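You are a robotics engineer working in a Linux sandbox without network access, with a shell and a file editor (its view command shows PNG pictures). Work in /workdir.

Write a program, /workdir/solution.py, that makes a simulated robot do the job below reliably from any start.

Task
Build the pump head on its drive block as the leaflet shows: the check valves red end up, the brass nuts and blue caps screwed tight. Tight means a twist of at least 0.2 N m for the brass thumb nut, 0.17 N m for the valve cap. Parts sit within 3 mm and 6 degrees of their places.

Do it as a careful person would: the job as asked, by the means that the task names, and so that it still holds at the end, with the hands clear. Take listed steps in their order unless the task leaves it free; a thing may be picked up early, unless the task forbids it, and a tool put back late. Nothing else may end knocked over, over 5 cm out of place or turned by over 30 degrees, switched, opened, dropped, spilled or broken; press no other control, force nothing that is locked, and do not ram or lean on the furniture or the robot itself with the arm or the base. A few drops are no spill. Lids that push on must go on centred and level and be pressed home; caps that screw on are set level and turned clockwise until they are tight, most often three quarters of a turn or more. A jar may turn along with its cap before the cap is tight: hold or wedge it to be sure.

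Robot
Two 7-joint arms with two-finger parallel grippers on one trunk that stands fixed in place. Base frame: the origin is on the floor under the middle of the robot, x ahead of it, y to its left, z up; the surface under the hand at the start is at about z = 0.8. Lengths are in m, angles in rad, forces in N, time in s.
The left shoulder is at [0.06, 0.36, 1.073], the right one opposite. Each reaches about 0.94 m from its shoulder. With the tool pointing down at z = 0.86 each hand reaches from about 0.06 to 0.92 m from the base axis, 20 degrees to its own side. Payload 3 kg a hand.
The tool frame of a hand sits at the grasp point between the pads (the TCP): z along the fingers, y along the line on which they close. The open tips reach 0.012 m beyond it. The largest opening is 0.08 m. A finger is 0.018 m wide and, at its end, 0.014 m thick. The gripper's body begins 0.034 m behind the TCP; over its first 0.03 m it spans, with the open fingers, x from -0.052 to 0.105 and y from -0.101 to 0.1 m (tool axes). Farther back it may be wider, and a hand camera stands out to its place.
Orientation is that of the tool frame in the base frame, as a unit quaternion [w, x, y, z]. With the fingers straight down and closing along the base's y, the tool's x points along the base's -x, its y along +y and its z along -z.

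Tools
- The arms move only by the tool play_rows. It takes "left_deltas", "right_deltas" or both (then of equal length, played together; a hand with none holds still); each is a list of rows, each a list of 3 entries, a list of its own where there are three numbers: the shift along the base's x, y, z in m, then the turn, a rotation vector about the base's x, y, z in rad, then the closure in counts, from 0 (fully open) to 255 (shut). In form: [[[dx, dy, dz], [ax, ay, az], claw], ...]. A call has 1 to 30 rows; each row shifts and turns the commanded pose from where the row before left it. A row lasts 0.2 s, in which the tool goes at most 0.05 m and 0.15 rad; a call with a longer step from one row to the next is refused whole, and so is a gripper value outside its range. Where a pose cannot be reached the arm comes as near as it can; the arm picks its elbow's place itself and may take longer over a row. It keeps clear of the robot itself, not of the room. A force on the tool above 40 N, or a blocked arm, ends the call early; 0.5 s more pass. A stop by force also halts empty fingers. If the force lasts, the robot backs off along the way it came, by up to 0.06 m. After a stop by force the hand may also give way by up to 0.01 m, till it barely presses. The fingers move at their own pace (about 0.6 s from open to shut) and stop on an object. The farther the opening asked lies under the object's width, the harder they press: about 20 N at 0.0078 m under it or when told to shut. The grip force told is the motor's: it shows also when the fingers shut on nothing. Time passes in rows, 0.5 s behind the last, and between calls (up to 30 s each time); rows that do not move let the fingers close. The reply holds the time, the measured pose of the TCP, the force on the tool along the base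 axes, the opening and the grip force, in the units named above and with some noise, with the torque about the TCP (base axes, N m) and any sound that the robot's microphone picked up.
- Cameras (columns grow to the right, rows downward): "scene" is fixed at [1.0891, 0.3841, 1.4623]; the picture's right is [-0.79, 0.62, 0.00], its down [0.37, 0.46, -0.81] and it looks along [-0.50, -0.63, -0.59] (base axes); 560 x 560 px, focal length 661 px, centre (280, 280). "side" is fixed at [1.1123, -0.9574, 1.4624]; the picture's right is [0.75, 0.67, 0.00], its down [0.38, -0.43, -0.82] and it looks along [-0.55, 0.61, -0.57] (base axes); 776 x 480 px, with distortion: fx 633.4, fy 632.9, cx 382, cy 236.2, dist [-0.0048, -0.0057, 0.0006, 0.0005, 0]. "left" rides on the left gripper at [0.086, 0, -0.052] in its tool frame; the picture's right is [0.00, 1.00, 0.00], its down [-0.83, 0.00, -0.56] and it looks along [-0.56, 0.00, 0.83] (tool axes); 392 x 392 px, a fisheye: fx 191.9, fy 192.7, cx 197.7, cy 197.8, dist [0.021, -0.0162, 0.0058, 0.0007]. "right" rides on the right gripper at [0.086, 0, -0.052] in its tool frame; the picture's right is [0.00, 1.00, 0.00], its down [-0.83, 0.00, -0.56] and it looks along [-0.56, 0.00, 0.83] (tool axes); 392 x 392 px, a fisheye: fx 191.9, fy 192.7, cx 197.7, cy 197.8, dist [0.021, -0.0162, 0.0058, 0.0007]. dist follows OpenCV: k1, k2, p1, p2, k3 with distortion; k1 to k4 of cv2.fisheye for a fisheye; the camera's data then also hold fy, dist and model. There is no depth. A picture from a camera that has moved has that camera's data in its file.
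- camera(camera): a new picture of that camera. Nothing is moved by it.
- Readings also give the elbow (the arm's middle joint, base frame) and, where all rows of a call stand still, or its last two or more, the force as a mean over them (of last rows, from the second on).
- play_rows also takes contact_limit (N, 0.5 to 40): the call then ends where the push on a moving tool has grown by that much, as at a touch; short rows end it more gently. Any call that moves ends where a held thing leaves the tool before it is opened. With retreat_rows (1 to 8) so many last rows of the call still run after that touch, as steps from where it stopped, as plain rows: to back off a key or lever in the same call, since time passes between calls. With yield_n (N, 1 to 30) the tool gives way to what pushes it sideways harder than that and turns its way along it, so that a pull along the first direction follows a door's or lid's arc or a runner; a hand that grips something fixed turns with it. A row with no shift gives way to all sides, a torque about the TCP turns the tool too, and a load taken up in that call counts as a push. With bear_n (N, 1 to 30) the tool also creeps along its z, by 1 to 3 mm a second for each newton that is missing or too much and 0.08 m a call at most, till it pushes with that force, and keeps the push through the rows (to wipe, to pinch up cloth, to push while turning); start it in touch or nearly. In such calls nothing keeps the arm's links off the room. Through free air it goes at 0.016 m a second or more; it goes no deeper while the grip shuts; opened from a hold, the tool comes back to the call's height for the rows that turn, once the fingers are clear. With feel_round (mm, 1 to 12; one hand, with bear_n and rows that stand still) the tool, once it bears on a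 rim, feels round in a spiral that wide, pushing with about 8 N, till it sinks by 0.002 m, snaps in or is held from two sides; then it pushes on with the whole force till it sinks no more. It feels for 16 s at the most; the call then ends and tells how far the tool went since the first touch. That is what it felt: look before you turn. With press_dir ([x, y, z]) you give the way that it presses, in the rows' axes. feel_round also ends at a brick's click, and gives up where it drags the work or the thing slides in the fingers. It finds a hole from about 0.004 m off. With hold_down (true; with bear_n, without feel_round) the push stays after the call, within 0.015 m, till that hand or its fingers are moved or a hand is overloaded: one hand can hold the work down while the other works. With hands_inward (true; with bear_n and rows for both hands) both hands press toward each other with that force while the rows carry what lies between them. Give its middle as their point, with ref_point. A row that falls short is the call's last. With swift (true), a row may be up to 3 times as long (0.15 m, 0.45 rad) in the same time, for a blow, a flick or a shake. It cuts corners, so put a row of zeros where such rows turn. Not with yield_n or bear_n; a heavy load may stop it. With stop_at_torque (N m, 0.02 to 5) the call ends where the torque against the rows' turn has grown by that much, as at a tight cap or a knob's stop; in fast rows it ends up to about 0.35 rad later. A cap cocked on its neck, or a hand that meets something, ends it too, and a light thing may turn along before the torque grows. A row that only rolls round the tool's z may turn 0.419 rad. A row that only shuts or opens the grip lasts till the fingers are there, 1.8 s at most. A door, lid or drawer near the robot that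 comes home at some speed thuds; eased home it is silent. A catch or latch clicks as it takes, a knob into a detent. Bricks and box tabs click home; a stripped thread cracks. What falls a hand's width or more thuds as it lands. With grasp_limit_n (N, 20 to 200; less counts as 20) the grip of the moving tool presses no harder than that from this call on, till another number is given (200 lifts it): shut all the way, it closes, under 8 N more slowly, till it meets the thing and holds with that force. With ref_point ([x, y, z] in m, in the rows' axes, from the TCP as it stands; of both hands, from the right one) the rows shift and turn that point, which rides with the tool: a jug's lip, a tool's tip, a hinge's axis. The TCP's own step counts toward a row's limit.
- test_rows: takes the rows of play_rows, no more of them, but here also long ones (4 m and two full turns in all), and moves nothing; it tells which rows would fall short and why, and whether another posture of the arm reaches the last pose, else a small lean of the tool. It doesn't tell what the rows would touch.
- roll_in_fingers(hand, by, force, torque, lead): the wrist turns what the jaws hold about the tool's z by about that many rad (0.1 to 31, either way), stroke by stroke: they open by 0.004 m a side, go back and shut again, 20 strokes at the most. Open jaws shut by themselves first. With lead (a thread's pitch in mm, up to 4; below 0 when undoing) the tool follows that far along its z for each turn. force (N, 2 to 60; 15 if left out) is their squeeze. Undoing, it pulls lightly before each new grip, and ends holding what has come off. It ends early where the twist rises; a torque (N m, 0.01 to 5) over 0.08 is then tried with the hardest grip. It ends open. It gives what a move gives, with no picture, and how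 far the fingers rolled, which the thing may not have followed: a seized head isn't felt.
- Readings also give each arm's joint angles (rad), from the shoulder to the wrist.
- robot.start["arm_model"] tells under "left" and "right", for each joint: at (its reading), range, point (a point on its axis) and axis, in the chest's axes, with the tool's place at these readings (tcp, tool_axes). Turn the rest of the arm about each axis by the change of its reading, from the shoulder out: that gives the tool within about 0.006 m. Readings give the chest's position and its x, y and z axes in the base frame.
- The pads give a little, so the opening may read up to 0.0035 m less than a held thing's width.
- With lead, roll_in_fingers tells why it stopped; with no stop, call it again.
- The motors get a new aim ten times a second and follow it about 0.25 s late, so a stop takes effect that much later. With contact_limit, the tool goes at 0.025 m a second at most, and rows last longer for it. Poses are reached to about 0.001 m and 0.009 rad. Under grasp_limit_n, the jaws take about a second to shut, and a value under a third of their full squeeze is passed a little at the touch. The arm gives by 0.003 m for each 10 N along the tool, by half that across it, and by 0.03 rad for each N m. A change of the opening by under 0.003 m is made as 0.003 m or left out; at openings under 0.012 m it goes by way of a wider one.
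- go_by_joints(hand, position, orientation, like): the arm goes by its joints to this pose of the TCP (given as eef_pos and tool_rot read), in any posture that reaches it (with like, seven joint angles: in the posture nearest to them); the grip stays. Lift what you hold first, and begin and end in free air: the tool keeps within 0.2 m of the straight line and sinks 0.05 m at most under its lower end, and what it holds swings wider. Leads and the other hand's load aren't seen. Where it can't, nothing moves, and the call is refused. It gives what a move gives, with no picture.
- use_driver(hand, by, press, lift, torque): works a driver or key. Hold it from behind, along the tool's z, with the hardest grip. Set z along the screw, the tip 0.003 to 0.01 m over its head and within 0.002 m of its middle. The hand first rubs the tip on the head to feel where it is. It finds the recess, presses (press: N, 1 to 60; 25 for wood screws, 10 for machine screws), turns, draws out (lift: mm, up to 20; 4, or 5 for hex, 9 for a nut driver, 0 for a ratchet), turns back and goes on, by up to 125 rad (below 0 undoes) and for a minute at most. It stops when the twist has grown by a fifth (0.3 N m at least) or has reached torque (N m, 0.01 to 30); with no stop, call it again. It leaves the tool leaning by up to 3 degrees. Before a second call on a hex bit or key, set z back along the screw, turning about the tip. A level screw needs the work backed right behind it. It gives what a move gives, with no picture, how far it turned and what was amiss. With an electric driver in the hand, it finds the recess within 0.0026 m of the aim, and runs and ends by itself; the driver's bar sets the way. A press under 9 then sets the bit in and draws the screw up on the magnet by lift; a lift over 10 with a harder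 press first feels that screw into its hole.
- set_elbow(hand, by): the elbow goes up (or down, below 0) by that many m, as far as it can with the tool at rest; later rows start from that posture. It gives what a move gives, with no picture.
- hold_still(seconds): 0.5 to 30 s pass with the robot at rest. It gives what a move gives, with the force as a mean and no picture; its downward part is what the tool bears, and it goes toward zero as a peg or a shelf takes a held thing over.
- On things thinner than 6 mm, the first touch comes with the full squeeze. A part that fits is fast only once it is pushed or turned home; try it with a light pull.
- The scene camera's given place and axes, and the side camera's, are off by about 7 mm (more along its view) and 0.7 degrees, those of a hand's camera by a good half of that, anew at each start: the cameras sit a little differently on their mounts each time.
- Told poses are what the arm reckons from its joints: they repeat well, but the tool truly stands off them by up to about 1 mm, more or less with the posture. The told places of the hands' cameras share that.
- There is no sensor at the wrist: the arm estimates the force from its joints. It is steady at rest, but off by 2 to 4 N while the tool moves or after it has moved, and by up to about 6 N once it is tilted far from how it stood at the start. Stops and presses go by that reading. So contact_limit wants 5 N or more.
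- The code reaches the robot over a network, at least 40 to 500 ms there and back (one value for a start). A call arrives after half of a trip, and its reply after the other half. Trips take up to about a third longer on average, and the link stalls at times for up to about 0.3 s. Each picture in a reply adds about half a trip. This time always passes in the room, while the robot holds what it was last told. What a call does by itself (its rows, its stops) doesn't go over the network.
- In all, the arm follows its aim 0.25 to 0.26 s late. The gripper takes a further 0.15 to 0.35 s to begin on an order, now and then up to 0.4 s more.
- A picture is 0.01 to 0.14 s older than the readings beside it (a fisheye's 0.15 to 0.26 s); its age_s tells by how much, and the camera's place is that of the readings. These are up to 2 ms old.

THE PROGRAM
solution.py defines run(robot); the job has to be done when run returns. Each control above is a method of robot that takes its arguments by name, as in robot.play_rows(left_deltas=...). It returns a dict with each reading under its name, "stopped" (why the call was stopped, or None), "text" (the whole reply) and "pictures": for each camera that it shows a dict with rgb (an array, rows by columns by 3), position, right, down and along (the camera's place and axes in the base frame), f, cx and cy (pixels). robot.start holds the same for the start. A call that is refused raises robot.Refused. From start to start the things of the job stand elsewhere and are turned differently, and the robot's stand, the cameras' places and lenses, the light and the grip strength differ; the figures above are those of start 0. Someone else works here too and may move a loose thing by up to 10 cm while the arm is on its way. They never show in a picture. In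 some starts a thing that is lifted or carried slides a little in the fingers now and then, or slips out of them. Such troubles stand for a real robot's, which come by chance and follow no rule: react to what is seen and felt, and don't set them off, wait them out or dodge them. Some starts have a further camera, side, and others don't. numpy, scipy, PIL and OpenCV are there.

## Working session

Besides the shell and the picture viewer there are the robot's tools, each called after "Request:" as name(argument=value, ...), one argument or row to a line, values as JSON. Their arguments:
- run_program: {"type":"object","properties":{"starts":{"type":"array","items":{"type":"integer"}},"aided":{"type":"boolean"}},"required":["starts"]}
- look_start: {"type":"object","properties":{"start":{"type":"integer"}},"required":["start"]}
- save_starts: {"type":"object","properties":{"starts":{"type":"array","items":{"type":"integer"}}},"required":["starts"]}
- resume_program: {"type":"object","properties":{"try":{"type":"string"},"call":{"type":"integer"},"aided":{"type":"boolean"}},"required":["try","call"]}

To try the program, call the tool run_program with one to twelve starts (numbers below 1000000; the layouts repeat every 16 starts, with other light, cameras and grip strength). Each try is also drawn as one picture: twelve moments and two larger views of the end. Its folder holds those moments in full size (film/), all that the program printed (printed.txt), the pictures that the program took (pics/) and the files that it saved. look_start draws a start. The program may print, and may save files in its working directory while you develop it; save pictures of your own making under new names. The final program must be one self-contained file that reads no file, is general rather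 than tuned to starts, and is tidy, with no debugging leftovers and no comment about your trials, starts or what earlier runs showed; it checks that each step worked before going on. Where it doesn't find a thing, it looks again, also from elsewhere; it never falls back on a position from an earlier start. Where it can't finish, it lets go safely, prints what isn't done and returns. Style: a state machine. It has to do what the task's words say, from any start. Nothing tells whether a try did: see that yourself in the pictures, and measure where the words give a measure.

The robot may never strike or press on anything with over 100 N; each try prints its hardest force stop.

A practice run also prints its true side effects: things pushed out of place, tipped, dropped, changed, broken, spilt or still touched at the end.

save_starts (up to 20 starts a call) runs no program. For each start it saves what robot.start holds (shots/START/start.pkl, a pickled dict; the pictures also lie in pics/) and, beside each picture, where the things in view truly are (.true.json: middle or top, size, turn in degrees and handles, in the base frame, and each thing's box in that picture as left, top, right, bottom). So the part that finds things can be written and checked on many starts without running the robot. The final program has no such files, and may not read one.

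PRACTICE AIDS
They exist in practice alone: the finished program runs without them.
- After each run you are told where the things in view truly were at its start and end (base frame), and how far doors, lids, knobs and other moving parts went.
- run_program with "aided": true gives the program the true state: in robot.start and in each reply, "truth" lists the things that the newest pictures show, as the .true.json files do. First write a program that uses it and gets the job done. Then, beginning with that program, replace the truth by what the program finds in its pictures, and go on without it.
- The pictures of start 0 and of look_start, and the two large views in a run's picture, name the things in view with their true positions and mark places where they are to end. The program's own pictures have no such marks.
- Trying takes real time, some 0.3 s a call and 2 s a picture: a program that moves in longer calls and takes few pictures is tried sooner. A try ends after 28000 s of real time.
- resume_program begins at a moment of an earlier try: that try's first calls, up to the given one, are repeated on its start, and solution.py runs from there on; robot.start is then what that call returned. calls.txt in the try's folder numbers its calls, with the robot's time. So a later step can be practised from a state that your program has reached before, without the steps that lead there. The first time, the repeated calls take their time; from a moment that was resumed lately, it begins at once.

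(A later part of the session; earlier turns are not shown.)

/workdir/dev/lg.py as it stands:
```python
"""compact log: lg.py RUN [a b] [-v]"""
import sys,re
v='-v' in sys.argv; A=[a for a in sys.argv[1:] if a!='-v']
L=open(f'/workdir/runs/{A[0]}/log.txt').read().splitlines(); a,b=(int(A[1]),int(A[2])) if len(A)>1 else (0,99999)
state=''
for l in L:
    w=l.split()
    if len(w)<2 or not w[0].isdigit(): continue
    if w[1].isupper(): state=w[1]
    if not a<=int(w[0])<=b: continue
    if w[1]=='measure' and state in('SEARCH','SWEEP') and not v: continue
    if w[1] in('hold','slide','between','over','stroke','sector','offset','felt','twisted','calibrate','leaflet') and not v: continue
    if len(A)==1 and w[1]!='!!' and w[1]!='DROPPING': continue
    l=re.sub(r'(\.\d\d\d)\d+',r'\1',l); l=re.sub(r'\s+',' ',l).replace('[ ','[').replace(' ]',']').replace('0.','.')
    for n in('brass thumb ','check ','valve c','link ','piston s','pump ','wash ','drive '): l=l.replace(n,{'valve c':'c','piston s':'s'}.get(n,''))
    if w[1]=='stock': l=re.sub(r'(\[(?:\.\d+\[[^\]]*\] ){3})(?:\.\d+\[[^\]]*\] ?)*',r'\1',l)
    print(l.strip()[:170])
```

Request:
run_program(
  starts=[49,50,51,55,56,57,58,59,60,61,62,63],
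  aided=true,
)

```text
start 49: the program ran to its end; ended at 1442 s after 2113 calls; force stops 0; side effects: none; picture: runs/029_start49/film.png
truly, at the start (base frame, m): pump drive block middle [0.665, -0.298, 0.852], turned -67.0 degrees; wash plate middle [0.819, -0.367, 0.809], turned 91.0 degrees; pump head middle [0.612, -0.525, 0.821], turned 67.0 degrees; piston middle [0.535, -0.092, 0.839], turned 124.0 degrees; piston seal middle [0.899, 0.037, 0.804], turned 69.0 degrees; check valve middle [0.827, -0.142, 0.812], turned 143.0 degrees; piston middle [0.51, -0.054, 0.839], turned 124.0 degrees; piston seal middle [0.927, -0.228, 0.804], turned 151.0 degrees; check valve middle [0.547, 0.198, 0.812], turned 43.0 degrees; link capillary middle [0.673, 0.132, 0.823], turned -164.0 degrees; brass thumb nut middle [0.727, -0.111, 0.808], turned 102.0 degrees; valve cap middle [0.902, 0.141, 0.813], turned -106.0 degrees; brass thumb nut middle [0.61, -0.035, 0.808], turned 127.0 degrees; valve cap middle [0.835, -0.22, 0.813], turned 128.0 degrees; leaflet middle [0.434, -0.412, 0.933], turned 89.0 degrees; piston holder middle [0.493, -0.029, 0.81], turned 124.0 degrees
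truly, at the end (base frame, m): pump drive block middle [0.665, -0.298, 0.852], turned -67.0 degrees; wash plate middle [0.665, -0.298, 0.859], turned 113.0 degrees; pump head middle [0.612, -0.525, 0.821], turned 67.0 degrees; piston middle [0.675, -0.321, 0.859], turned 103.0 degrees; piston seal middle [0.899, 0.037, 0.804], turned 69.0 degrees; check valve middle [0.827, -0.142, 0.812], turned 143.0 degrees; piston middle [0.655, -0.275, 0.859], turned 98.0 degrees; piston seal middle [0.927, -0.228, 0.804], turned 151.0 degrees; check valve middle [0.547, 0.198, 0.812], turned 43.0 degrees; link capillary middle [0.673, 0.132, 0.823], turned -164.0 degrees; brass thumb nut middle [0.727, -0.111, 0.808], turned 102.0 degrees; valve cap middle [0.902, 0.141, 0.813], turned -106.0 degrees; brass thumb nut middle [0.61, -0.035, 0.808], turned 127.0 degrees; valve cap middle [0.835, -0.22, 0.813], turned 128.0 degrees; leaflet middle [0.434, -0.412, 0.933], turned 89.0 degrees
217 approach: the left arm has no clear way
227 approach: the left arm has no clear way
240 approach: the left arm has no clear way
250 approach: the left arm has no clear way
263 approach: the left arm has no clear way
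275 approach: the left arm did not get through (out of reach)
286 approach: the left arm has no clear way
296 approach: the left arm has no clear way
303 approach: the left arm has no clear way
313 approach: the left arm has no clear way
326 approach: the left arm has no clear way
336 approach: the left arm has no clear way
346 approach: the left arm has no clear way
356 approach: the left arm has no clear way
369 approach: the left arm has no clear way
379 approach: the left arm has no clear way
386 approach: the left arm has no clear way
396 approach: the left arm has no clear way
409 approach: the left arm has no clear way
419 approach: the left arm has no clear way
432 approach: the left arm has no clear way
444 approach: the left arm has no clear way
453 approach: the left arm has no clear way
463 approach: the left arm has no clear way
476 approach: the left arm has no clear way
481 not done: a piston seal is not fitted
481 not done: a piston seal is not fitted
481 not done: a pump head is not fitted
481 not done: a brass thumb nut is not fitted
481 not done: a brass thumb nut is not fitted
481 not done: a check valve is not fitted
481 not done: a check valve is not fitted
481 not done: a valve cap is not fitted
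481 not done: a valve cap is not fitted
481 not done: a link capillary is not fitted

start 50: the program ran to its end; ended at 2187 s after 1443 calls; force stops 0; side effects: none; picture: runs/029_start50/film.png
truly, at the start (base frame, m): pump drive block middle [0.662, -0.306, 0.852], turned 89.0 degrees; wash plate middle [0.944, -0.438, 0.809], turned 89.0 degrees; pump head middle [0.614, -0.616, 0.821], turned -66.0 degrees; piston middle [0.552, -0.127, 0.839], turned 97.0 degrees; piston seal middle [0.575, -0.273, 0.804], turned 159.0 degrees; check valve middle [0.79, -0.197, 0.812], turned -168.0 degrees; piston middle [0.546, -0.083, 0.839], turned 97.0 degrees; piston seal middle [0.751, -0.029, 0.804], turned 46.0 degrees; check valve middle [0.613, 0.044, 0.812], turned 151.0 degrees; link capillary middle [0.599, 0.134, 0.823], turned 13.0 degrees; brass thumb nut middle [0.767, -0.369, 0.808], turned 124.0 degrees; valve cap middle [0.816, -0.131, 0.813], turned -144.0 degrees; brass thumb nut middle [0.582, -0.451, 0.808], turned 131.0 degrees; valve cap middle [0.78, -0.444, 0.813], turned -106.0 degrees; leaflet middle [0.421, -0.482, 0.933], turned 89.0 degrees; piston holder middle [0.542, -0.053, 0.81], turned 97.0 degrees
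truly, at the end (base frame, m): pump drive block middle [0.661, -0.306, 0.852], turned 89.0 degrees; wash plate middle [0.662, -0.306, 0.859], turned 89.0 degrees; pump head middle [0.661, -0.306, 0.889], turned 89.0 degrees; piston middle [0.661, -0.331, 0.859], turned 78.0 degrees; piston seal middle [0.661, -0.331, 0.872], turned -167.0 degrees; check valve middle [0.66, -0.331, 0.908], turned 176.0 degrees; piston middle [0.662, -0.281, 0.859], turned 50.0 degrees; piston seal middle [0.662, -0.281, 0.872], turned 0.0 degrees; check valve middle [0.661, -0.281, 0.908], turned 120.0 degrees; link capillary middle [0.661, -0.306, 0.945], turned -91.0 degrees; brass thumb nut middle [0.66, -0.374, 0.904], turned 101.0 degrees; valve cap middle [0.661, -0.281, 0.917], turned 163.0 degrees; brass thumb nut middle [0.663, -0.238, 0.904], turned 112.0 degrees; valve cap middle [0.66, -0.331, 0.917], turned -139.0 degrees; leaflet middle [0.42, -0.483, 0.933], turned 89.0 degrees
973 the valve cap is not where it was
1234 all parts are fitted

start 51: the program ran to its end; ended at 2124 s after 1685 calls; force stops 0; side effects: none; picture: runs/029_start51/film.png
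truly, at the start (base frame, m): pump drive block middle [0.653, -0.193, 0.852], turned 108.0 degrees; wash plate middle [0.933, -0.281, 0.809], turned 15.0 degrees; pump head middle [0.628, -0.478, 0.821], turned 53.0 degrees; piston middle [0.574, -0.013, 0.839], turned 81.0 degrees; piston seal middle [0.726, 0.185, 0.804], turned 38.0 degrees; check valve middle [0.788, -0.029, 0.812], turned 64.0 degrees; piston middle [0.581, 0.032, 0.839], turned 81.0 degrees; piston seal middle [0.886, -0.021, 0.804], turned 0.0 degrees; check valve middle [0.847, 0.064, 0.812], turned -137.0 degrees; link capillary middle [0.672, 0.141, 0.823], turned 5.0 degrees; brass thumb nut middle [0.862, -0.19, 0.808], turned -14.0 degrees; valve cap middle [0.777, -0.104, 0.813], turned -104.0 degrees; brass thumb nut middle [0.477, -0.126, 0.808], turned -159.0 degrees; valve cap middle [0.796, -0.263, 0.813], turned 73.0 degrees; leaflet middle [0.428, -0.369, 0.933], turned 90.0 degrees; piston holder middle [0.586, 0.061, 0.81], turned 81.0 degrees
truly, at the end (base frame, m): pump drive block middle [0.65, -0.193, 0.852], turned 108.0 degrees; wash plate middle [0.65, -0.192, 0.859], turned 107.0 degrees; pump head middle [0.65, -0.192, 0.889], turned 108.0 degrees; piston middle [0.658, -0.216, 0.859], turned 64.0 degrees; piston seal middle [0.642, -0.169, 0.872], turned 11.0 degrees; check valve middle [0.658, -0.216, 0.908], turned 68.0 degrees; piston middle [0.643, -0.169, 0.859], turned 58.0 degrees; piston seal middle [0.658, -0.217, 0.872], turned 0.0 degrees; check valve middle [0.642, -0.168, 0.908], turned -149.0 degrees; link capillary middle [0.65, -0.192, 0.945], turned 108.0 degrees; brass thumb nut middle [0.63, -0.128, 0.904], turned -46.0 degrees; valve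 cap middle [0.658, -0.216, 0.917], turned -127.0 degrees; brass thumb nut middle [0.671, -0.257, 0.904], turned 127.0 degrees; valve cap middle [0.643, -0.168, 0.917], turned 61.0 degrees; leaflet middle [0.427, -0.368, 0.933], turned 90.0 degrees
174 pick: something is in the way of the wash plate
437 set_down: the right arm has no clear way
665 pick: something is in the way of the brass thumb nut
689 pick: something is in the way of the brass thumb nut
1388 the link capillary has slid in the fingers
1453 all parts are fitted

start 55: the program ran to its end; ended at 1434 s after 972 calls; force stops 0; side effects: none; picture: runs/029_start55/film.png
truly, at the start (base frame, m): pump drive block middle [0.727, -0.25, 0.852], turned -166.0 degrees; wash plate middle [0.639, -0.625, 0.809], turned -154.0 degrees; pump head middle [0.676, -0.466, 0.821], turned 58.0 degrees; piston middle [0.543, -0.051, 0.839], turned 93.0 degrees; piston seal middle [0.609, 0.004, 0.804], turned 15.0 degrees; check valve middle [0.595, -0.101, 0.812], turned 44.0 degrees; piston middle [0.541, -0.006, 0.839], turned 93.0 degrees; piston seal middle [0.58, -0.154, 0.804], turned -80.0 degrees; check valve middle [0.906, -0.089, 0.812], turned 130.0 degrees; link capillary middle [0.751, -0.024, 0.823], turned 4.0 degrees; brass thumb nut middle [0.573, -0.194, 0.808], turned -108.0 degrees; valve cap middle [0.401, 0.033, 0.813], turned 47.0 degrees; brass thumb nut middle [0.748, -0.068, 0.808], turned 147.0 degrees; valve cap middle [0.632, 0.057, 0.813], turned -30.0 degrees; piston holder middle [0.539, 0.024, 0.81], turned 93.0 degrees; leaflet middle [0.44, -0.523, 0.933], turned 90.0 degrees
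truly, at the end (base frame, m): pump drive block middle [0.726, -0.25, 0.852], turned -166.0 degrees; wash plate middle [0.726, -0.249, 0.859], turned -166.0 degrees; pump head middle [0.726, -0.25, 0.889], turned 14.0 degrees; piston middle [0.702, -0.256, 0.859], turned 74.0 degrees; piston seal middle [0.75, -0.244, 0.872], turned 0.0 degrees; check valve middle [0.82, -0.42, 0.812], turned -46.0 degrees; piston middle [0.751, -0.244, 0.859], turned 73.0 degrees; piston seal middle [0.702, -0.256, 0.872], turned -80.0 degrees; check valve middle [0.906, -0.089, 0.812], turned 130.0 degrees; link capillary middle [0.751, -0.024, 0.823], turned 4.0 degrees; brass thumb nut middle [0.66, -0.266, 0.904], turned -175.0 degrees; valve cap middle [0.401, 0.033, 0.813], turned 47.0 degrees; brass thumb nut middle [0.792, -0.234, 0.904], turned 95.0 degrees; valve cap middle [0.632, 0.057, 0.813], turned -30.0 degrees; leaflet middle [0.464, -0.452, 0.933], turned 89.0 degrees
t through (stopped in row 2 (right hand): the arm was blocked (forearm on something outside); the commanded pose is now the measured one)
795 recover: the right arm did not get through (stopped in row 2 (right hand): the arm was blocked (forearm on something outside); the commanded pose is now the measured one)
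796 recover: the right arm did not get through (stopped in row 2 (right hand): the arm was blocked (forearm on something outside); the commanded pose is now the measured one)
797 recover: the right arm did not get through (stopped in row 3 (right hand): the arm was blocked (forearm on something outside); the commanded pose is now the measured one)
799 search: the right arm did not get through (stopped in row 3 (right hand): the arm was blocked (forearm on something outside); the commanded pose is now the measured one)
801 search: the right arm did not get through (stopped in row 3 (right hand): the arm was blocked (forearm on something outside); the commanded pose is now the measured one)
803 search: the right arm did not get through (stopped in row 3 (right hand): the arm was blocked (forearm on something outside); the commanded pose is now the measured one)
805 search: the right arm did not get through (stopped in row 3 (right hand): the arm was blocked (forearm on something outside); the commanded pose is now the measured one)
807 search: the right arm did not get through (stopped in row 3 (right hand): the arm was blocked (forearm on something outside); the commanded pose is now the measured one)
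809 search: the right arm did not get through (stopped in row 3 (right hand): the arm was blocked (forearm on something outside); the commanded pose is now the measured one)
811 recover: the right arm did not get through (out of reach)
813 search: the right arm did not get through (stopped in row 3 (right hand): the arm was blocked (forearm on something outside); the commanded pose is now the measured one)
815 search: the right arm did not get through (stopped in row 3 (right hand): the arm was blocked (forearm on something outside); the commanded pose is now the measured one)
817 search: the right arm did not get through (stopped in row 3 (right hand): the arm was blocked (forearm on something outside); the commanded pose is now the measured one)
820 not done: a check valve is not fitted
820 not done: a check valve is not fitted
820 not done: a valve cap is not fitted
820 not done: a valve cap is not fitted
820 not done: a link capillary is not fitted

start 56: the program ran to its end; ended at 1802 s after 1486 calls; force stops 0; side effects: none; picture: runs/029_start56/film.png
truly, at the start (base frame, m): pump drive block middle [0.586, -0.167, 0.852], turned 53.0 degrees; wash plate middle [0.643, -0.487, 0.809], turned -42.0 degrees; pump head middle [0.816, -0.226, 0.821], turned 123.0 degrees; piston middle [0.588, 0.044, 0.839], turned 93.0 degrees; piston seal middle [0.592, -0.022, 0.804], turned 15.0 degrees; check valve middle [0.69, 0.146, 0.812], turned -27.0 degrees; piston middle [0.586, 0.089, 0.839], turned 93.0 degrees; piston seal middle [0.801, -0.102, 0.804], turned 163.0 degrees; check valve middle [0.459, 0.141, 0.812], turned 156.0 degrees; link capillary middle [0.67, 0.226, 0.823], turned -52.0 degrees; brass thumb nut middle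 [0.76, -0.039, 0.808], turned -146.0 degrees; valve cap middle [0.718, -0.103, 0.813], turned -85.0 degrees; brass thumb nut middle [0.84, -0.024, 0.808], turned -119.0 degrees; valve cap middle [0.782, 0.074, 0.813], turned 51.0 degrees; piston holder middle [0.584, 0.119, 0.81], turned 93.0 degrees; leaflet middle [0.365, -0.398, 0.933], turned 89.0 degrees
truly, at the end (base frame, m): pump drive block middle [0.586, -0.168, 0.852], turned 52.0 degrees; wash plate middle [0.586, -0.169, 0.859], turned 52.0 degrees; pump head middle [0.586, -0.168, 0.889], turned 52.0 degrees; piston middle [0.57, -0.188, 0.859], turned 84.0 degrees; piston seal middle [0.571, -0.188, 0.872], turned 8.0 degrees; check valve middle [0.571, -0.188, 0.908], turned -6.0 degrees; piston middle [0.601, -0.149, 0.859], turned 66.0 degrees; piston seal middle [0.601, -0.149, 0.872], turned 97.0 degrees; link capillary middle [0.587, -0.168, 0.945], turned 52.0 degrees; brass thumb nut middle [0.544, -0.222, 0.904], turned 168.0 degrees; valve cap middle [0.571, -0.188, 0.917], turned -108.0 degrees; brass thumb nut middle [0.628, -0.115, 0.904], turned -158.0 degrees; valve cap middle [0.602, -0.149, 0.917], turned 18.0 degrees; leaflet middle [0.365, -0.398, 0.933], turned 89.0 degrees
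771 carry: the check valve has left the fingers
1274 all parts are fitted

start 57: the program ran to its end; ended at 1996 s after 1536 calls; force stops 0; side effects: none; picture: runs/029_start57/film.png
truly, at the start (base frame, m): pump drive block middle [0.713, -0.225, 0.852], turned -116.0 degrees; wash plate middle [0.592, -0.464, 0.809], turned -97.0 degrees; pump head middle [0.66, -0.54, 0.821], turned 84.0 degrees; piston middle [0.606, -0.048, 0.839], turned 95.0 degrees; piston seal middle [0.538, -0.057, 0.804], turned 29.0 degrees; check valve middle [0.662, -0.402, 0.812], turned -114.0 degrees; piston middle [0.602, -0.004, 0.839], turned 95.0 degrees; piston seal middle [0.849, 0.141, 0.804], turned -74.0 degrees; check valve middle [0.874, 0.016, 0.812], turned -29.0 degrees; link capillary middle [0.694, 0.069, 0.823], turned -15.0 degrees; brass thumb nut middle [0.919, -0.185, 0.808], turned 53.0 degrees; valve cap middle [0.563, -0.102, 0.813], turned -13.0 degrees; brass thumb nut middle [0.562, -0.213, 0.808], turned -74.0 degrees; valve cap middle [0.519, -0.008, 0.813], turned -78.0 degrees; leaflet middle [0.428, -0.428, 0.933], turned 90.0 degrees; piston holder middle [0.6, 0.026, 0.81], turned 95.0 degrees
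truly, at the end (base frame, m): pump drive block middle [0.711, -0.225, 0.852], turned -117.0 degrees; wash plate middle [0.711, -0.225, 0.859], turned -117.0 degrees; pump head middle [0.712, -0.226, 0.889], turned 63.0 degrees; piston middle [0.7, -0.248, 0.859], turned 76.0 degrees; piston seal middle [0.7, -0.248, 0.872], turned 18.0 degrees; check valve middle [0.7, -0.248, 0.908], turned -96.0 degrees; piston middle [0.723, -0.203, 0.859], turned 77.0 degrees; piston seal middle [0.723, -0.203, 0.872], turned -101.0 degrees; check valve middle [0.723, -0.203, 0.908], turned -70.0 degrees; link capillary middle [0.712, -0.226, 0.945], turned -117.0 degrees; brass thumb nut middle [0.742, -0.165, 0.904], turned 128.0 degrees; valve cap middle [0.701, -0.248, 0.917], turned -48.0 degrees; brass thumb nut middle [0.68, -0.286, 0.904], turned -102.0 degrees; valve cap middle [0.723, -0.203, 0.917], turned -113.0 degrees; leaflet middle [0.426, -0.428, 0.933], turned 90.0 degrees
1326 all parts are fitted

start 58: the program ran to its end; ended at 1871 s after 1336 calls; force stops 0; side effects: none; picture: runs/029_start58/film.png
truly, at the start (base frame, m): pump drive block middle [0.688, -0.203, 0.852], turned 176.0 degrees; wash plate middle [0.795, -0.473, 0.809], turned -56.0 degrees; pump head middle [0.667, -0.465, 0.821], turned 71.0 degrees; piston middle [0.574, -0.071, 0.839], turned 98.0 degrees; piston seal middle [0.731, -0.008, 0.804], turned -143.0 degrees; check valve middle [0.473, -0.09, 0.812], turned 159.0 degrees; piston middle [0.568, -0.027, 0.839], turned 98.0 degrees; piston seal middle [0.529, -0.124, 0.804], turned -25.0 degrees; check valve middle [0.489, 0.029, 0.812], turned 10.0 degrees; link capillary middle [0.507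, -0.17, 0.823], turned 11.0 degrees; brass thumb nut middle [0.574, -0.476, 0.808], turned 58.0 degrees; valve cap middle [0.865, -0.252, 0.813], turned 99.0 degrees; brass thumb nut middle [0.744, -0.083, 0.808], turned -174.0 degrees; valve cap middle [0.716, -0.325, 0.813], turned -119.0 degrees; leaflet middle [0.38, -0.423, 0.933], turned 93.0 degrees; piston holder middle [0.563, 0.003, 0.81], turned 98.0 degrees
truly, at the end (base frame, m): pump drive block middle [0.688, -0.204, 0.852], turned 176.0 degrees; wash plate middle [0.689, -0.204, 0.859], turned 176.0 degrees; pump head middle [0.689, -0.204, 0.889], turned -4.0 degrees; piston middle [0.713, -0.206, 0.859], turned 86.0 degrees; piston seal middle [0.664, -0.202, 0.872], turned -163.0 degrees; check valve middle [0.714, -0.206, 0.908], turned 140.0 degrees; piston middle [0.663, -0.202, 0.859], turned 73.0 degrees; piston seal middle [0.713, -0.206, 0.872], turned -59.0 degrees; check valve middle [0.664, -0.202, 0.908], turned -24.0 degrees; link capillary middle [0.689, -0.204, 0.945], turned -4.0 degrees; brass thumb nut middle [0.621, -0.199, 0.904], turned 60.0 degrees; valve cap middle [0.664, -0.202, 0.917], turned 36.0 degrees; brass thumb nut middle [0.756, -0.209, 0.904], turned 155.0 degrees; valve cap middle [0.714, -0.206, 0.917], turned -144.0 degrees; leaflet middle [0.38, -0.423, 0.933], turned 93.0 degrees
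1154 all parts are fitted

start 59: the program ran to its end; ended at 2407 s after 1895 calls; force stops 0; side effects: none; picture: runs/029_start59/film.png
truly, at the start (base frame, m): pump drive block middle [0.544, -0.11, 0.852], turned 4.0 degrees; wash plate middle [0.803, -0.198, 0.809], turned 156.0 degrees; pump head middle [0.834, -0.11, 0.821], turned -179.0 degrees; piston middle [0.62, 0.033, 0.839], turned 97.0 degrees; piston seal middle [0.684, 0.203, 0.804], turned 6.0 degrees; check valve middle [0.73, -0.102, 0.812], turned -147.0 degrees; piston middle [0.615, 0.078, 0.839], turned 97.0 degrees; piston seal middle [0.793, -0.04, 0.804], turned 47.0 degrees; check valve middle [0.741, 0.033, 0.812], turned 109.0 degrees; link capillary middle [0.877, -0.037, 0.823], turned -42.0 degrees; brass thumb nut middle [0.641, -0.228, 0.808], turned 105.0 degrees; valve cap middle [0.69, -0.113, 0.813], turned -33.0 degrees; brass thumb nut middle [0.67, -0.341, 0.808], turned 17.0 degrees; valve cap middle [0.482, 0.104, 0.813], turned -8.0 degrees; leaflet middle [0.421, -0.414, 0.933], turned 89.0 degrees; piston holder middle [0.611, 0.108, 0.81], turned 97.0 degrees
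truly, at the end (base frame, m): pump drive block middle [0.543, -0.111, 0.852], turned 4.0 degrees; wash plate middle [0.544, -0.111, 0.859], turned -176.0 degrees; pump head middle [0.543, -0.111, 0.889], turned 4.0 degrees; piston middle [0.518, -0.113, 0.859], turned 84.0 degrees; piston seal middle [0.568, -0.11, 0.872], turned -35.0 degrees; check valve middle [0.518, -0.113, 0.908], turned -128.0 degrees; piston middle [0.568, -0.11, 0.859], turned 82.0 degrees; piston seal middle [0.518, -0.112, 0.872], turned -55.0 degrees; check valve middle [0.568, -0.109, 0.908], turned 23.0 degrees; link capillary middle [0.543, -0.111, 0.945], turned 4.0 degrees; brass thumb nut middle [0.475, -0.116, 0.904], turned 95.0 degrees; valve cap middle [0.518, -0.113, 0.917], turned -18.0 degrees; brass thumb nut middle [0.611, -0.107, 0.904], turned 32.0 degrees; valve cap middle [0.568, -0.11, 0.917], turned -58.0 degrees; leaflet middle [0.421, -0.414, 0.933], turned 89.0 degrees
1703 all parts are fitted

start 60: the program ran to its end; ended at 1963 s after 1568 calls; force stops 0; side effects: none; picture: runs/029_start60/film.png
truly, at the start (base frame, m): pump drive block middle [0.677, -0.166, 0.852], turned -65.0 degrees; wash plate middle [0.884, -0.432, 0.809], turned 9.0 degrees; pump head middle [0.626, -0.497, 0.821], turned 15.0 degrees; piston middle [0.61, 0.005, 0.839], turned 90.0 degrees; piston seal middle [0.526, -0.092, 0.804], turned 8.0 degrees; check valve middle [0.805, -0.099, 0.812], turned 140.0 degrees; piston middle [0.61, 0.05, 0.839], turned 90.0 degrees; piston seal middle [0.758, 0.064, 0.804], turned -38.0 degrees; check valve middle [0.676, 0.112, 0.812], turned -161.0 degrees; link capillary middle [0.548, 0.056, 0.823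], turned 167.0 degrees; brass thumb nut middle [0.734, -0.375, 0.808], turned 105.0 degrees; valve cap middle [0.934, -0.301, 0.813], turned 20.0 degrees; brass thumb nut middle [0.759, -0.316, 0.808], turned -28.0 degrees; valve cap middle [0.87, -0.129, 0.813], turned 119.0 degrees; leaflet middle [0.415, -0.415, 0.933], turned 91.0 degrees; piston holder middle [0.61, 0.08, 0.81], turned 90.0 degrees
truly, at the end (base frame, m): pump drive block middle [0.675, -0.167, 0.852], turned -66.0 degrees; wash plate middle [0.675, -0.166, 0.859], turned 115.0 degrees; pump head middle [0.674, -0.166, 0.889], turned 114.0 degrees; piston middle [0.685, -0.189, 0.859], turned 68.0 degrees; piston seal middle [0.685, -0.189, 0.872], turned 4.0 degrees; check valve middle [0.685, -0.19, 0.908], turned 75.0 degrees; piston middle [0.665, -0.144, 0.859], turned 70.0 degrees; piston seal middle [0.665, -0.144, 0.872], turned -73.0 degrees; check valve middle [0.664, -0.144, 0.908], turned -167.0 degrees; link capillary middle [0.674, -0.166, 0.945], turned 114.0 degrees; brass thumb nut middle [0.647, -0.105, 0.904], turned 93.0 degrees; valve cap middle [0.664, -0.144, 0.917], turned -5.0 degrees; brass thumb nut middle [0.703, -0.228, 0.904], turned -86.0 degrees; valve cap middle [0.685, -0.189, 0.917], turned 42.0 degrees; leaflet middle [0.413, -0.417, 0.933], turned 90.0 degrees
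337 carry: the pump head has left the fingers
1344 all parts are fitted

start 61: the program ran to its end; ended at 2115 s after 1624 calls; force stops 0; side effects: none; picture: runs/029_start61/film.png
truly, at the start (base frame, m): pump drive block middle [0.601, -0.089, 0.852], turned 142.0 degrees; wash plate middle [0.705, -0.243, 0.809], turned 9.0 degrees; pump head middle [0.675, -0.368, 0.821], turned 90.0 degrees; piston middle [0.587, 0.089, 0.839], turned 94.0 degrees; piston seal middle [0.74, 0.267, 0.804], turned 23.0 degrees; check valve middle [0.534, 0.172, 0.812], turned 151.0 degrees; piston middle [0.584, 0.134, 0.839], turned 94.0 degrees; piston seal middle [0.499, 0.197, 0.804], turned 176.0 degrees; check valve middle [0.437, 0.163, 0.812], turned 50.0 degrees; link capillary middle [0.683, 0.256, 0.823], turned -51.0 degrees; brass thumb nut middle [0.505, -0.381, 0.808], turned 52.0 degrees; valve cap middle [0.791, -0.048, 0.813], turned 158.0 degrees; brass thumb nut middle [0.552, -0.33, 0.808], turned 2.0 degrees; valve cap middle [0.865, 0.169, 0.813], turned 152.0 degrees; piston holder middle [0.582, 0.164, 0.81], turned 94.0 degrees; check valve holder middle [0.65, 0.11, 0.807], turned 90.0 degrees
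truly, at the end (base frame, m): pump drive block middle [0.599, -0.091, 0.852], turned 141.0 degrees; wash plate middle [0.599, -0.091, 0.859], turned 141.0 degrees; pump head middle [0.599, -0.091, 0.889], turned 141.0 degrees; piston middle [0.618, -0.106, 0.859], turned 93.0 degrees; piston seal middle [0.58, -0.075, 0.872], turned 30.0 degrees; check valve middle [0.618, -0.107, 0.908], turned 173.0 degrees; piston middle [0.58, -0.075, 0.859], turned 82.0 degrees; piston seal middle [0.618, -0.107, 0.872], turned 166.0 degrees; check valve middle [0.579, -0.075, 0.908], turned 12.0 degrees; link capillary middle [0.598, -0.091, 0.945], turned 141.0 degrees; brass thumb nut middle [0.546, -0.048, 0.904], turned -69.0 degrees; valve cap middle [0.618, -0.106, 0.917], turned 117.0 degrees; brass thumb nut middle [0.652, -0.134, 0.904], turned -14.0 degrees; valve cap middle [0.579, -0.075, 0.917], turned 103.0 degrees; leaflet middle [0.365, -0.315, 0.933], turned 90.0 degrees
1168 set_down: the link capillary has left the fingers
1232 set_down: the link capillary has left the fingers
1290 pick: something is in the way of the link capillary
1384 all parts are fitted

start 62: the program ran to its end; ended at 2016 s after 1504 calls; force stops 0; side effects: none; picture: runs/029_start62/film.png
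truly, at the start (base frame, m): pump drive block middle [0.682, -0.243, 0.852], turned 105.0 degrees; wash plate middle [0.729, -0.471, 0.809], turned -50.0 degrees; pump head middle [0.623, -0.562, 0.821], turned -83.0 degrees; piston middle [0.61, -0.045, 0.839], turned 90.0 degrees; piston seal middle [0.53, -0.012, 0.804], turned -46.0 degrees; check valve middle [0.864, -0.117, 0.812], turned -82.0 degrees; piston middle [0.61, 0.0, 0.839], turned 90.0 degrees; piston seal middle [0.428, -0.016, 0.804], turned 123.0 degrees; check valve middle [0.719, 0.139, 0.812], turned 125.0 degrees; link capillary middle [0.665, 0.003, 0.823], turned -96.0 degrees; brass thumb nut middle [0.827, -0.304, 0.808], turned 122.0 degrees; valve cap middle [0.821, -0.076, 0.813], turned 82.0 degrees; brass thumb nut middle [0.547, -0.381, 0.808], turned 177.0 degrees; valve cap middle [0.831, -0.256, 0.813], turned 22.0 degrees; leaflet middle [0.416, -0.405, 0.933], turned 90.0 degrees
truly, at the end (base frame, m): pump drive block middle [0.681, -0.243, 0.852], turned 105.0 degrees; wash plate middle [0.681, -0.243, 0.859], turned 105.0 degrees; pump head middle [0.68, -0.243, 0.889], turned -76.0 degrees; piston middle [0.687, -0.267, 0.859], turned 72.0 degrees; piston seal middle [0.687, -0.267, 0.872], turned -74.0 degrees; check valve middle [0.687, -0.267, 0.908], turned -82.0 degrees; piston middle [0.674, -0.219, 0.859], turned 70.0 degrees; piston seal middle [0.674, -0.219, 0.872], turned 92.0 degrees; check valve middle [0.674, -0.219, 0.908], turned 110.0 degrees; link capillary middle [0.681, -0.243, 0.945], turned -76.0 degrees; brass thumb nut middle [0.698, -0.309, 0.904], turned 96.0 degrees; valve cap middle [0.674, -0.219, 0.917], turned 62.0 degrees; brass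 thumb nut middle [0.663, -0.177, 0.904], turned 153.0 degrees; valve cap middle [0.687, -0.267, 0.917], turned -24.0 degrees; leaflet middle [0.416, -0.405, 0.933], turned 90.0 degrees
249 pick: the piston seal is not between the fingers
1296 all parts are fitted

start 63: the program ran to its end; ended at 2146 s after 1666 calls; force stops 0; side effects: none; picture: runs/029_start63/film.png
truly, at the start (base frame, m): pump drive block middle [0.791, -0.376, 0.852], turned -26.0 degrees; wash plate middle [0.611, -0.593, 0.809], turned 107.0 degrees; pump head middle [0.616, -0.285, 0.821], turned -94.0 degrees; piston middle [0.543, -0.049, 0.839], turned 61.0 degrees; piston seal middle [0.488, -0.221, 0.804], turned -126.0 degrees; check valve middle [0.736, -0.12, 0.818], turned 70.0 degrees; piston middle [0.565, -0.009, 0.839], turned 61.0 degrees; piston seal middle [0.798, 0.08, 0.804], turned -70.0 degrees; check valve middle [0.736, 0.103, 0.812], turned 117.0 degrees; link capillary middle [0.546, -0.11, 0.823], turned 156.0 degrees; brass thumb nut middle [0.9, -0.525, 0.808], turned 27.0 degrees; valve cap middle [0.88, -0.179, 0.813], turned 2.0 degrees; brass thumb nut middle [0.79, -0.227, 0.808], turned -12.0 degrees; valve cap middle [0.918, -0.064, 0.813], turned -107.0 degrees; leaflet middle [0.425, -0.481, 0.933], turned 91.0 degrees; piston holder middle [0.579, 0.017, 0.81], turned 61.0 degrees
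truly, at the end (base frame, m): pump drive block middle [0.791, -0.376, 0.852], turned -27.0 degrees; wash plate middle [0.791, -0.376, 0.859], turned -27.0 degrees; pump head middle [0.791, -0.375, 0.889], turned 153.0 degrees; piston middle [0.813, -0.387, 0.859], turned 17.0 degrees; piston seal middle [0.813, -0.387, 0.872], turned -164.0 degrees; check valve middle [0.813, -0.387, 0.908], turned 48.0 degrees; piston middle [0.768, -0.364, 0.859], turned 20.0 degrees; piston seal middle [0.769, -0.364, 0.872], turned -111.0 degrees; check valve middle [0.769, -0.364, 0.908], turned 90.0 degrees; link capillary middle [0.791, -0.375, 0.945], turned 153.0 degrees; brass thumb nut middle [0.73, -0.345, 0.904], turned 31.0 degrees; valve cap middle [0.813, -0.387, 0.917], turned -52.0 degrees; brass thumb nut middle [0.851, -0.407, 0.904], turned -67.0 degrees; valve cap middle [0.768, -0.364, 0.917], turned -175.0 degrees; leaflet middle [0.423, -0.48, 0.933], turned 91.0 degrees
256 carry: the wash plate has left the fingers
1410 all parts are fitted
```

```bash
cd /workdir; tail -3 /tmp/f8.txt; python3 dev/lg.py 029_start49 195 245 -v; grep -c . runs/029_start49/log.txt; python3 dev/lg.py 029_start55 600 800 | cut -c1-200 | head -70
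```

```text
ok  028_47_0919_s_cap true t90 15s good 0.70/t90/z0/d1 | bad 0.45/t0/z0/d3 0.40/t90/z0/d7
ok  028_47_0929_e_cap true t90 4s good 0.68/t90/z0/d1 | bad 0.38/t0/z0/d2 0.31/t180/z0/d2
197 of 207
196 hold [-.24 -. -.57] sup .82 w .031 [#68] <true [.5 .5 -.] z.909 yaw113 tilt0>
196 slide .82 [. -. -.1] [. . -.]
196 over sup .74 #68 <true [.1 .2 -.5] z.8 yaw-67 tilt0>
197 insert .052 .200 <true [.2 .2 -.1] z.852 yaw113 tilt0>
197 LET_GO t351 plate@[.664 -.298 .852]/112.8
198 INSPECT t352 plate@[.664 -.298 .852]/112.8
206 measure block [-.2 .4 .5] merit .71 [#69 #70 #71] <true [.2 -.3 -1.] z.8 yaw-67 tilt0>
206 seated .819 [-.000 -.000 .000] [#69 #70 #71] <true [.2 -.3 -2.5] z.85 yaw113 tilt0>
206 PLAN t361 seal@[.899 .036 .8]/.0
206 APPROACH t361 seal@[.899 .036 .8]/.0 left [.895 .037 .817 -.262 .7 .] spot (array([.76, -.04, .8]), .0, array([.76, -.04, .82, .26, .7 , .]))
217 !! approach: the left arm has no clear way
217 RECOVER t398 seal@[.899 .036 .8]/.0
218 SEARCH t402 seal@[.899 .036 .8]/.0
221 measure cap [.3 -.5 -.2] merit .74 [#74] <true [.5 .8 .2] z.8 yaw-106 tilt0>
221 measure seal [-.2 -1.1 -.2] merit .70 [#74] <true [.1 1.8 -.2] z.8 yaw69 tilt0>
221 PLAN t410 seal@[.898 .035 .8]/.0
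221 APPROACH t410 seal@[.898 .035 .8]/.0 left [.894 .035 .817 . .8 .] spot (array([.6 , .06, .8]), .0, array([.6 , .06, .82, .26, .8 , .]))
227 !! approach: the left arm has no clear way
227 RECOVER t439 seal@[.898 .035 .8]/.0
228 SEARCH t443 seal@[.898 .035 .8]/.0
234 measure cap [.4 .3 .3] merit .76 [#77 #78] <true [. .6 -.3] z.8 yaw-106 tilt0>
234 measure seal [.4 .6 .2] merit .74 [#77 #78] <true [-.3 1.2 -.6] z.8 yaw69 tilt0>
234 PLAN t451 seal@[.899 .035 .8]/.0
234 APPROACH t451 seal@[.899 .035 .8]/.0 left [.895 .037 .82 . .7 -.12] spot (array([.76, -.06, .8]), .0, array([.76, -.06, .82, .18, .7 , -.]))
240 !! approach: the left arm has no clear way
240 RECOVER t479 seal@[.899 .035 .8]/.0
241 SEARCH t483 seal@[.899 .035 .8]/.0
244 measure cap [-.1 -.2 -.2] merit .76 [#81] <true [.1 .8 .2] z.8 yaw-106 tilt0>
244 measure seal [-. -.7 -.1] merit .73 [#81] <true [-.2 2. -.3] z.8 yaw69 tilt0>
244 PLAN t488 seal@[.899 .035 .8]/.0
244 APPROACH t488 seal@[.899 .035 .8]/.0 left [.895 .035 .82 -.262 .7 .12] spot (array([.76, -.04, .8]), .0, array([.76, -.04, .82, .34, .7 , .]))
270
622 TIGHTEN t1091 nut@[.792 -.233 .902]/-15.9
637 twist .000 3.400 True <true [-.2 .2 -.8] z.896 yaw102 tilt0>
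652 SCREW t1132 nut@[.792 -.233 .896]/-15.9
663 TIGHTEN t1151 nut@[.792 -.233 .896]/-15.9
678 twist .000 3.400 True <true [-.2 -.8 -.8] z.896 yaw96 tilt0>
696 INSPECT t1196 nut@[.792 -.233 .896]/-15.9
704 measure block [.3 -.2 .] merit .80 [#135 #136 #137] <true [-.5 .1 -.5] z.8 yaw-166 tilt0>
704 seated .749 [.000 .000 .000] [#135 #136 #137] <true [-.5 -. -.7] z.896 yaw95 tilt0>
704 PLAN t1208 valve@[.907 -.089 .8]/-.0
704 APPROACH t1208 valve@[.595 -.100 .8]/.0 right [.595 -.1 .826 4.451 . .] spot None
710 measure valve [.1 -1. -.1] merit .74 [#138 #139 #140] <true [-.1 . .1] z.8 yaw44 tilt0>
710 PICK t1219 valve@[.595 -.101 .8]/.0
717 !! pick: the valve has left the fingers
717 RECOVER t1231 valve@[.594 -.101 .825]/.0
718 SEARCH t1233 valve@[.594 -.101 .825]/.0
729 stock valve [.60[.577 -.097] .58[.577 -.097] .49[.576 -.099] ] <true [-19. 3.3 -32.1] z.798 yaw80 tilt90>
729 EXAMINE t1248 valve@[.588 -.098 .804]/-96.5
740 stock valve [.62[.577 -.098] .56[.577 -.097] .45[.569 -.097] ] <true [-.6 -.7 .1] z.798 yaw80 tilt90>
740 PLAN t1277 valve@[.907 -.089 .8]/-.0
740 APPROACH t1277 valve@[.588 -.101 .804]/-103.4 right [.577 -.098 .814 4.479 . .] spot (array([.532, -.183, .805]), 1.57, array([.52, -.18, .81, -1.8 , -. , .]))
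746 measure valve [-. .6 .2] merit .59 [#151 #152 #153] <true [-.7 -.2 -.1] z.798 yaw80 tilt90>
746 PICK t1292 valve@[.588 -.100 .804]/-103.1
755 SET_DOWN t1304 valve@[.587 -.100 .829]/-103.1 right [.577 -.098 .814 -1.8 -. .] spot (array([.532, -.183, .805]), 1.57, array([.52, -.18, .81, -1.8 , -. , .]))
759 PLAN t1315 valve@[.531 -.182 .804]/-103.4
759 APPROACH t1315 valve@[.531 -.182 .804]/-103.4 right [.51 -.178 .817 2.908 -.48 .] spot (array([.82, -.42, .8]), .0, array([.81, -.43, .82, 1.08, 1.03, .]))
767 measure valve [1.7 1.4 .2] merit .69 [#156 #157 #158] <true [-.7 .7 -.] z.799 yaw80 tilt90>
767 PICK t1328 valve@[.533 -.181 .804]/-103.2
775 SET_DOWN t1339 valve@[.533 -.181 .830]/-103.0 right [.512 -.176 .817 2.912 -.48 .] spot (array([.82, -.42, .8]), .0, array([.81, -.43, .82, 1.08, 1.03, .]))
781 PLAN t1357 valve@[.82 -.42 .8]/151.6
781 APPROACH t1357 valve@[.82 -.42 .8]/151.6 right [.82 -.42 .826 3.955 . .] spot None
785 !! approach: the right arm did not get through (stopped in row 18 (right hand): the arm was blocked (forearm on something outside); the commanded pose is now the meas
785 RECOVER t1370 valve@[.82 -.42 .8]/151.6
786 SEARCH t1372 valve@[.82 -.42 .8]/151.6
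787 !! search: the right arm did not get through (stopped in row 5 (right hand): the arm was blocked (forearm on something outside); the commanded pose is now the measure
787 RECOVER t1374 valve@[.82 -.42 .8]/151.6
788 !! recover: the right arm did not get through (stopped in row 5 (right hand): the arm was blocked (forearm on something outside); the commanded pose is now the measur
788 RECOVER t1376 valve@[.82 -.42 .8]/151.6
789 !! recover: the right arm did not get through (stopped in row 2 (right hand): the arm was blocked (forearm on something outside); the commanded pose is now the measur
789 RECOVER t1377 valve@[.82 -.42 .8]/151.6
790 !! recover: the right arm did not get through (stopped in row 2 (right hand): the arm was blocked (forearm on something outside); the commanded pose is now the measur
790 RECOVER t1378 valve@[.82 -.42 .8]/151.6
791 !! recover: the right arm did not get through (stopped in row 1 (right hand): the arm was blocked (forearm on something outside); the commanded pose is now the measur
791 RECOVER t1379 valve@[.82 -.42 .8]/151.6
792 !! recover: the right arm did not get through (stopped in row 2 (right hand): the arm was blocked (forearm on something outside); the commanded pose is now the measur
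792 RECOVER t1380 valve@[.82 -.42 .8]/151.6
793 !! recover: the right arm did not get through (stopped in row 2 (right hand): the arm was blocked (forearm on something outside); the commanded pose is now the measur
793 RECOVER t1381 valve@[.82 -.42 .8]/151.6
794 !! recover: the right arm did not get through (stopped in row 2 (right hand): the arm was blocked (forearm on something outside); the commanded pose is now the measur
794 RECOVER t1382 valve@[.82 -.42 .8]/151.6
795 !! recover: the right arm did not get through (stopped in row 2 (right hand): the arm was blocked (forearm on something outside); the commanded pose is now the measur
795 RECOVER t1383 valve@[.82 -.42 .8]/151.6
796 !! recover: the right arm did not get through (stopped in row 2 (right hand): the arm was blocked (forearm on something outside); the commanded pose is now the measur
796 RECOVER t1384 valve@[.82 -.42 .8]/151.6
797 !! recover: the right arm did not get through (stopped in row 3 (right hand): the arm was blocked (forearm on something outside); the commanded pose is now the measur
797 RECOVER t1386 valve@[.82 -.42 .8]/151.6
798 SEARCH t1388 valve@[.82 -.42 .8]/151.6
799 !! search: the right arm did not get through (stopped in row 3 (right hand): the arm was blocked (forearm on something outside); the commanded pose is now the measure
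799 RECOVER t1390 valve@[.82 -.42 .8]/151.6
800 SEARCH t1392 valve@[.82 -.42 .8]/151.6
```

```bash
cd /workdir && cat dev/calls.py; python3 dev/calls.py 029_start55 770 790 q; echo; python3 dev/calls.py 029_start49 206 228 q; sed -n '/^ *20[0-9]\b/,/^ *26[0-9]\b/p' runs/029_start49/calls.txt | head -0; head -c 600 runs/029_start49/calls.txt
```

```text
import sys; sys.path.insert(0,'/workdir/dev')
from data import *
np.set_printoptions(precision=3,suppress=True,linewidth=200)
C=pickle.load(open(sys.argv[1]+'/calls.pkl','rb')); a,b=int(sys.argv[2]),int(sys.argv[3]) if len(sys.argv)>3 else None
for i,c in list(enumerate(C))[a:b]:
    r=c['reply']; s=c['side']
    if c['control']=='camera': print(i,'look',c['tag']); continue
    if s+'_force' not in r: print(i,c['control'],r['text'][:200]); continue
    rows=c['args'].get(s+'_deltas',[])
    print(i,c['control'][:4],s[0],len(rows),{k:v for k,v in c['args'].items() if 'deltas' not in k and k!='hand'} or '',f"t{r['time_s']:.0f}",stance_of(c['pose']),'miss',((c['pose'][:3,3]-c['aim'][:3,3])*1e3).round(1),'F',r[s+'_force'],'w',r[s+'_grip_width'],'q',np.round(r[s+'_joint angles'],2) if len(sys.argv)>4 else '',(r['stopped'] or '')[:90])

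1 1.4 s play_rows
2 1.6 s test_rows
3 5.4 s play_rows
4 7.0 s play_rows
5 7.1 s test_rows
6 9.6 s play_rows
7 9.8 s test_rows
8 11.6 s play_rows
9 11.7 s camera
10 11.9 s test_rows
11 15.0 s play_rows
12 15.1 s camera
13 15.3 s test_rows
14 18.9 s play_rows
15 19.1 s camera
16 19.3 s test_rows
17 22.3 s play_rows
18 22.5 s camera
19 22.7 s test_rows
20 26.3 s play_rows
21 26.5 s test_rows
22 28.3 s play_rows
23 28.5 s camera
24 28.7 s test_rows
25 31.7 s play_rows
26 31.9 s camera
27 32.1 s test_rows
28 35.7 s play_rows
29 35.8 s camera
30 36.0 s test_rows
31 39.1 s play_rows
32 39.2 s cameraTraceback (most recent call last):
  File "/workdir/dev/calls.py", line 4, in <module>
    C=pickle.load(open(sys.argv[1]+'/calls.pkl','rb')); a,b=int(sys.argv[2]),int(sys.argv[3]) if len(sys.argv)>3 else None
                  ~~~~^^^^^^^^^^^^^^^^^^^^^^^^^^^^^^^
FileNotFoundError: [Errno 2] No such file or directory: '029_start55/calls.pkl'
Traceback (most recent call last):
  File "/workdir/dev/calls.py", line 4, in <module>
    C=pickle.load(open(sys.argv[1]+'/calls.pkl','rb')); a,b=int(sys.argv[2]),int(sys.argv[3]) if len(sys.argv)>3 else None
                  ~~~~^^^^^^^^^^^^^^^^^^^^^^^^^^^^^^^
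FileNotFoundError: [Errno 2] No such file or directory: '029_start49/calls.pkl'
```

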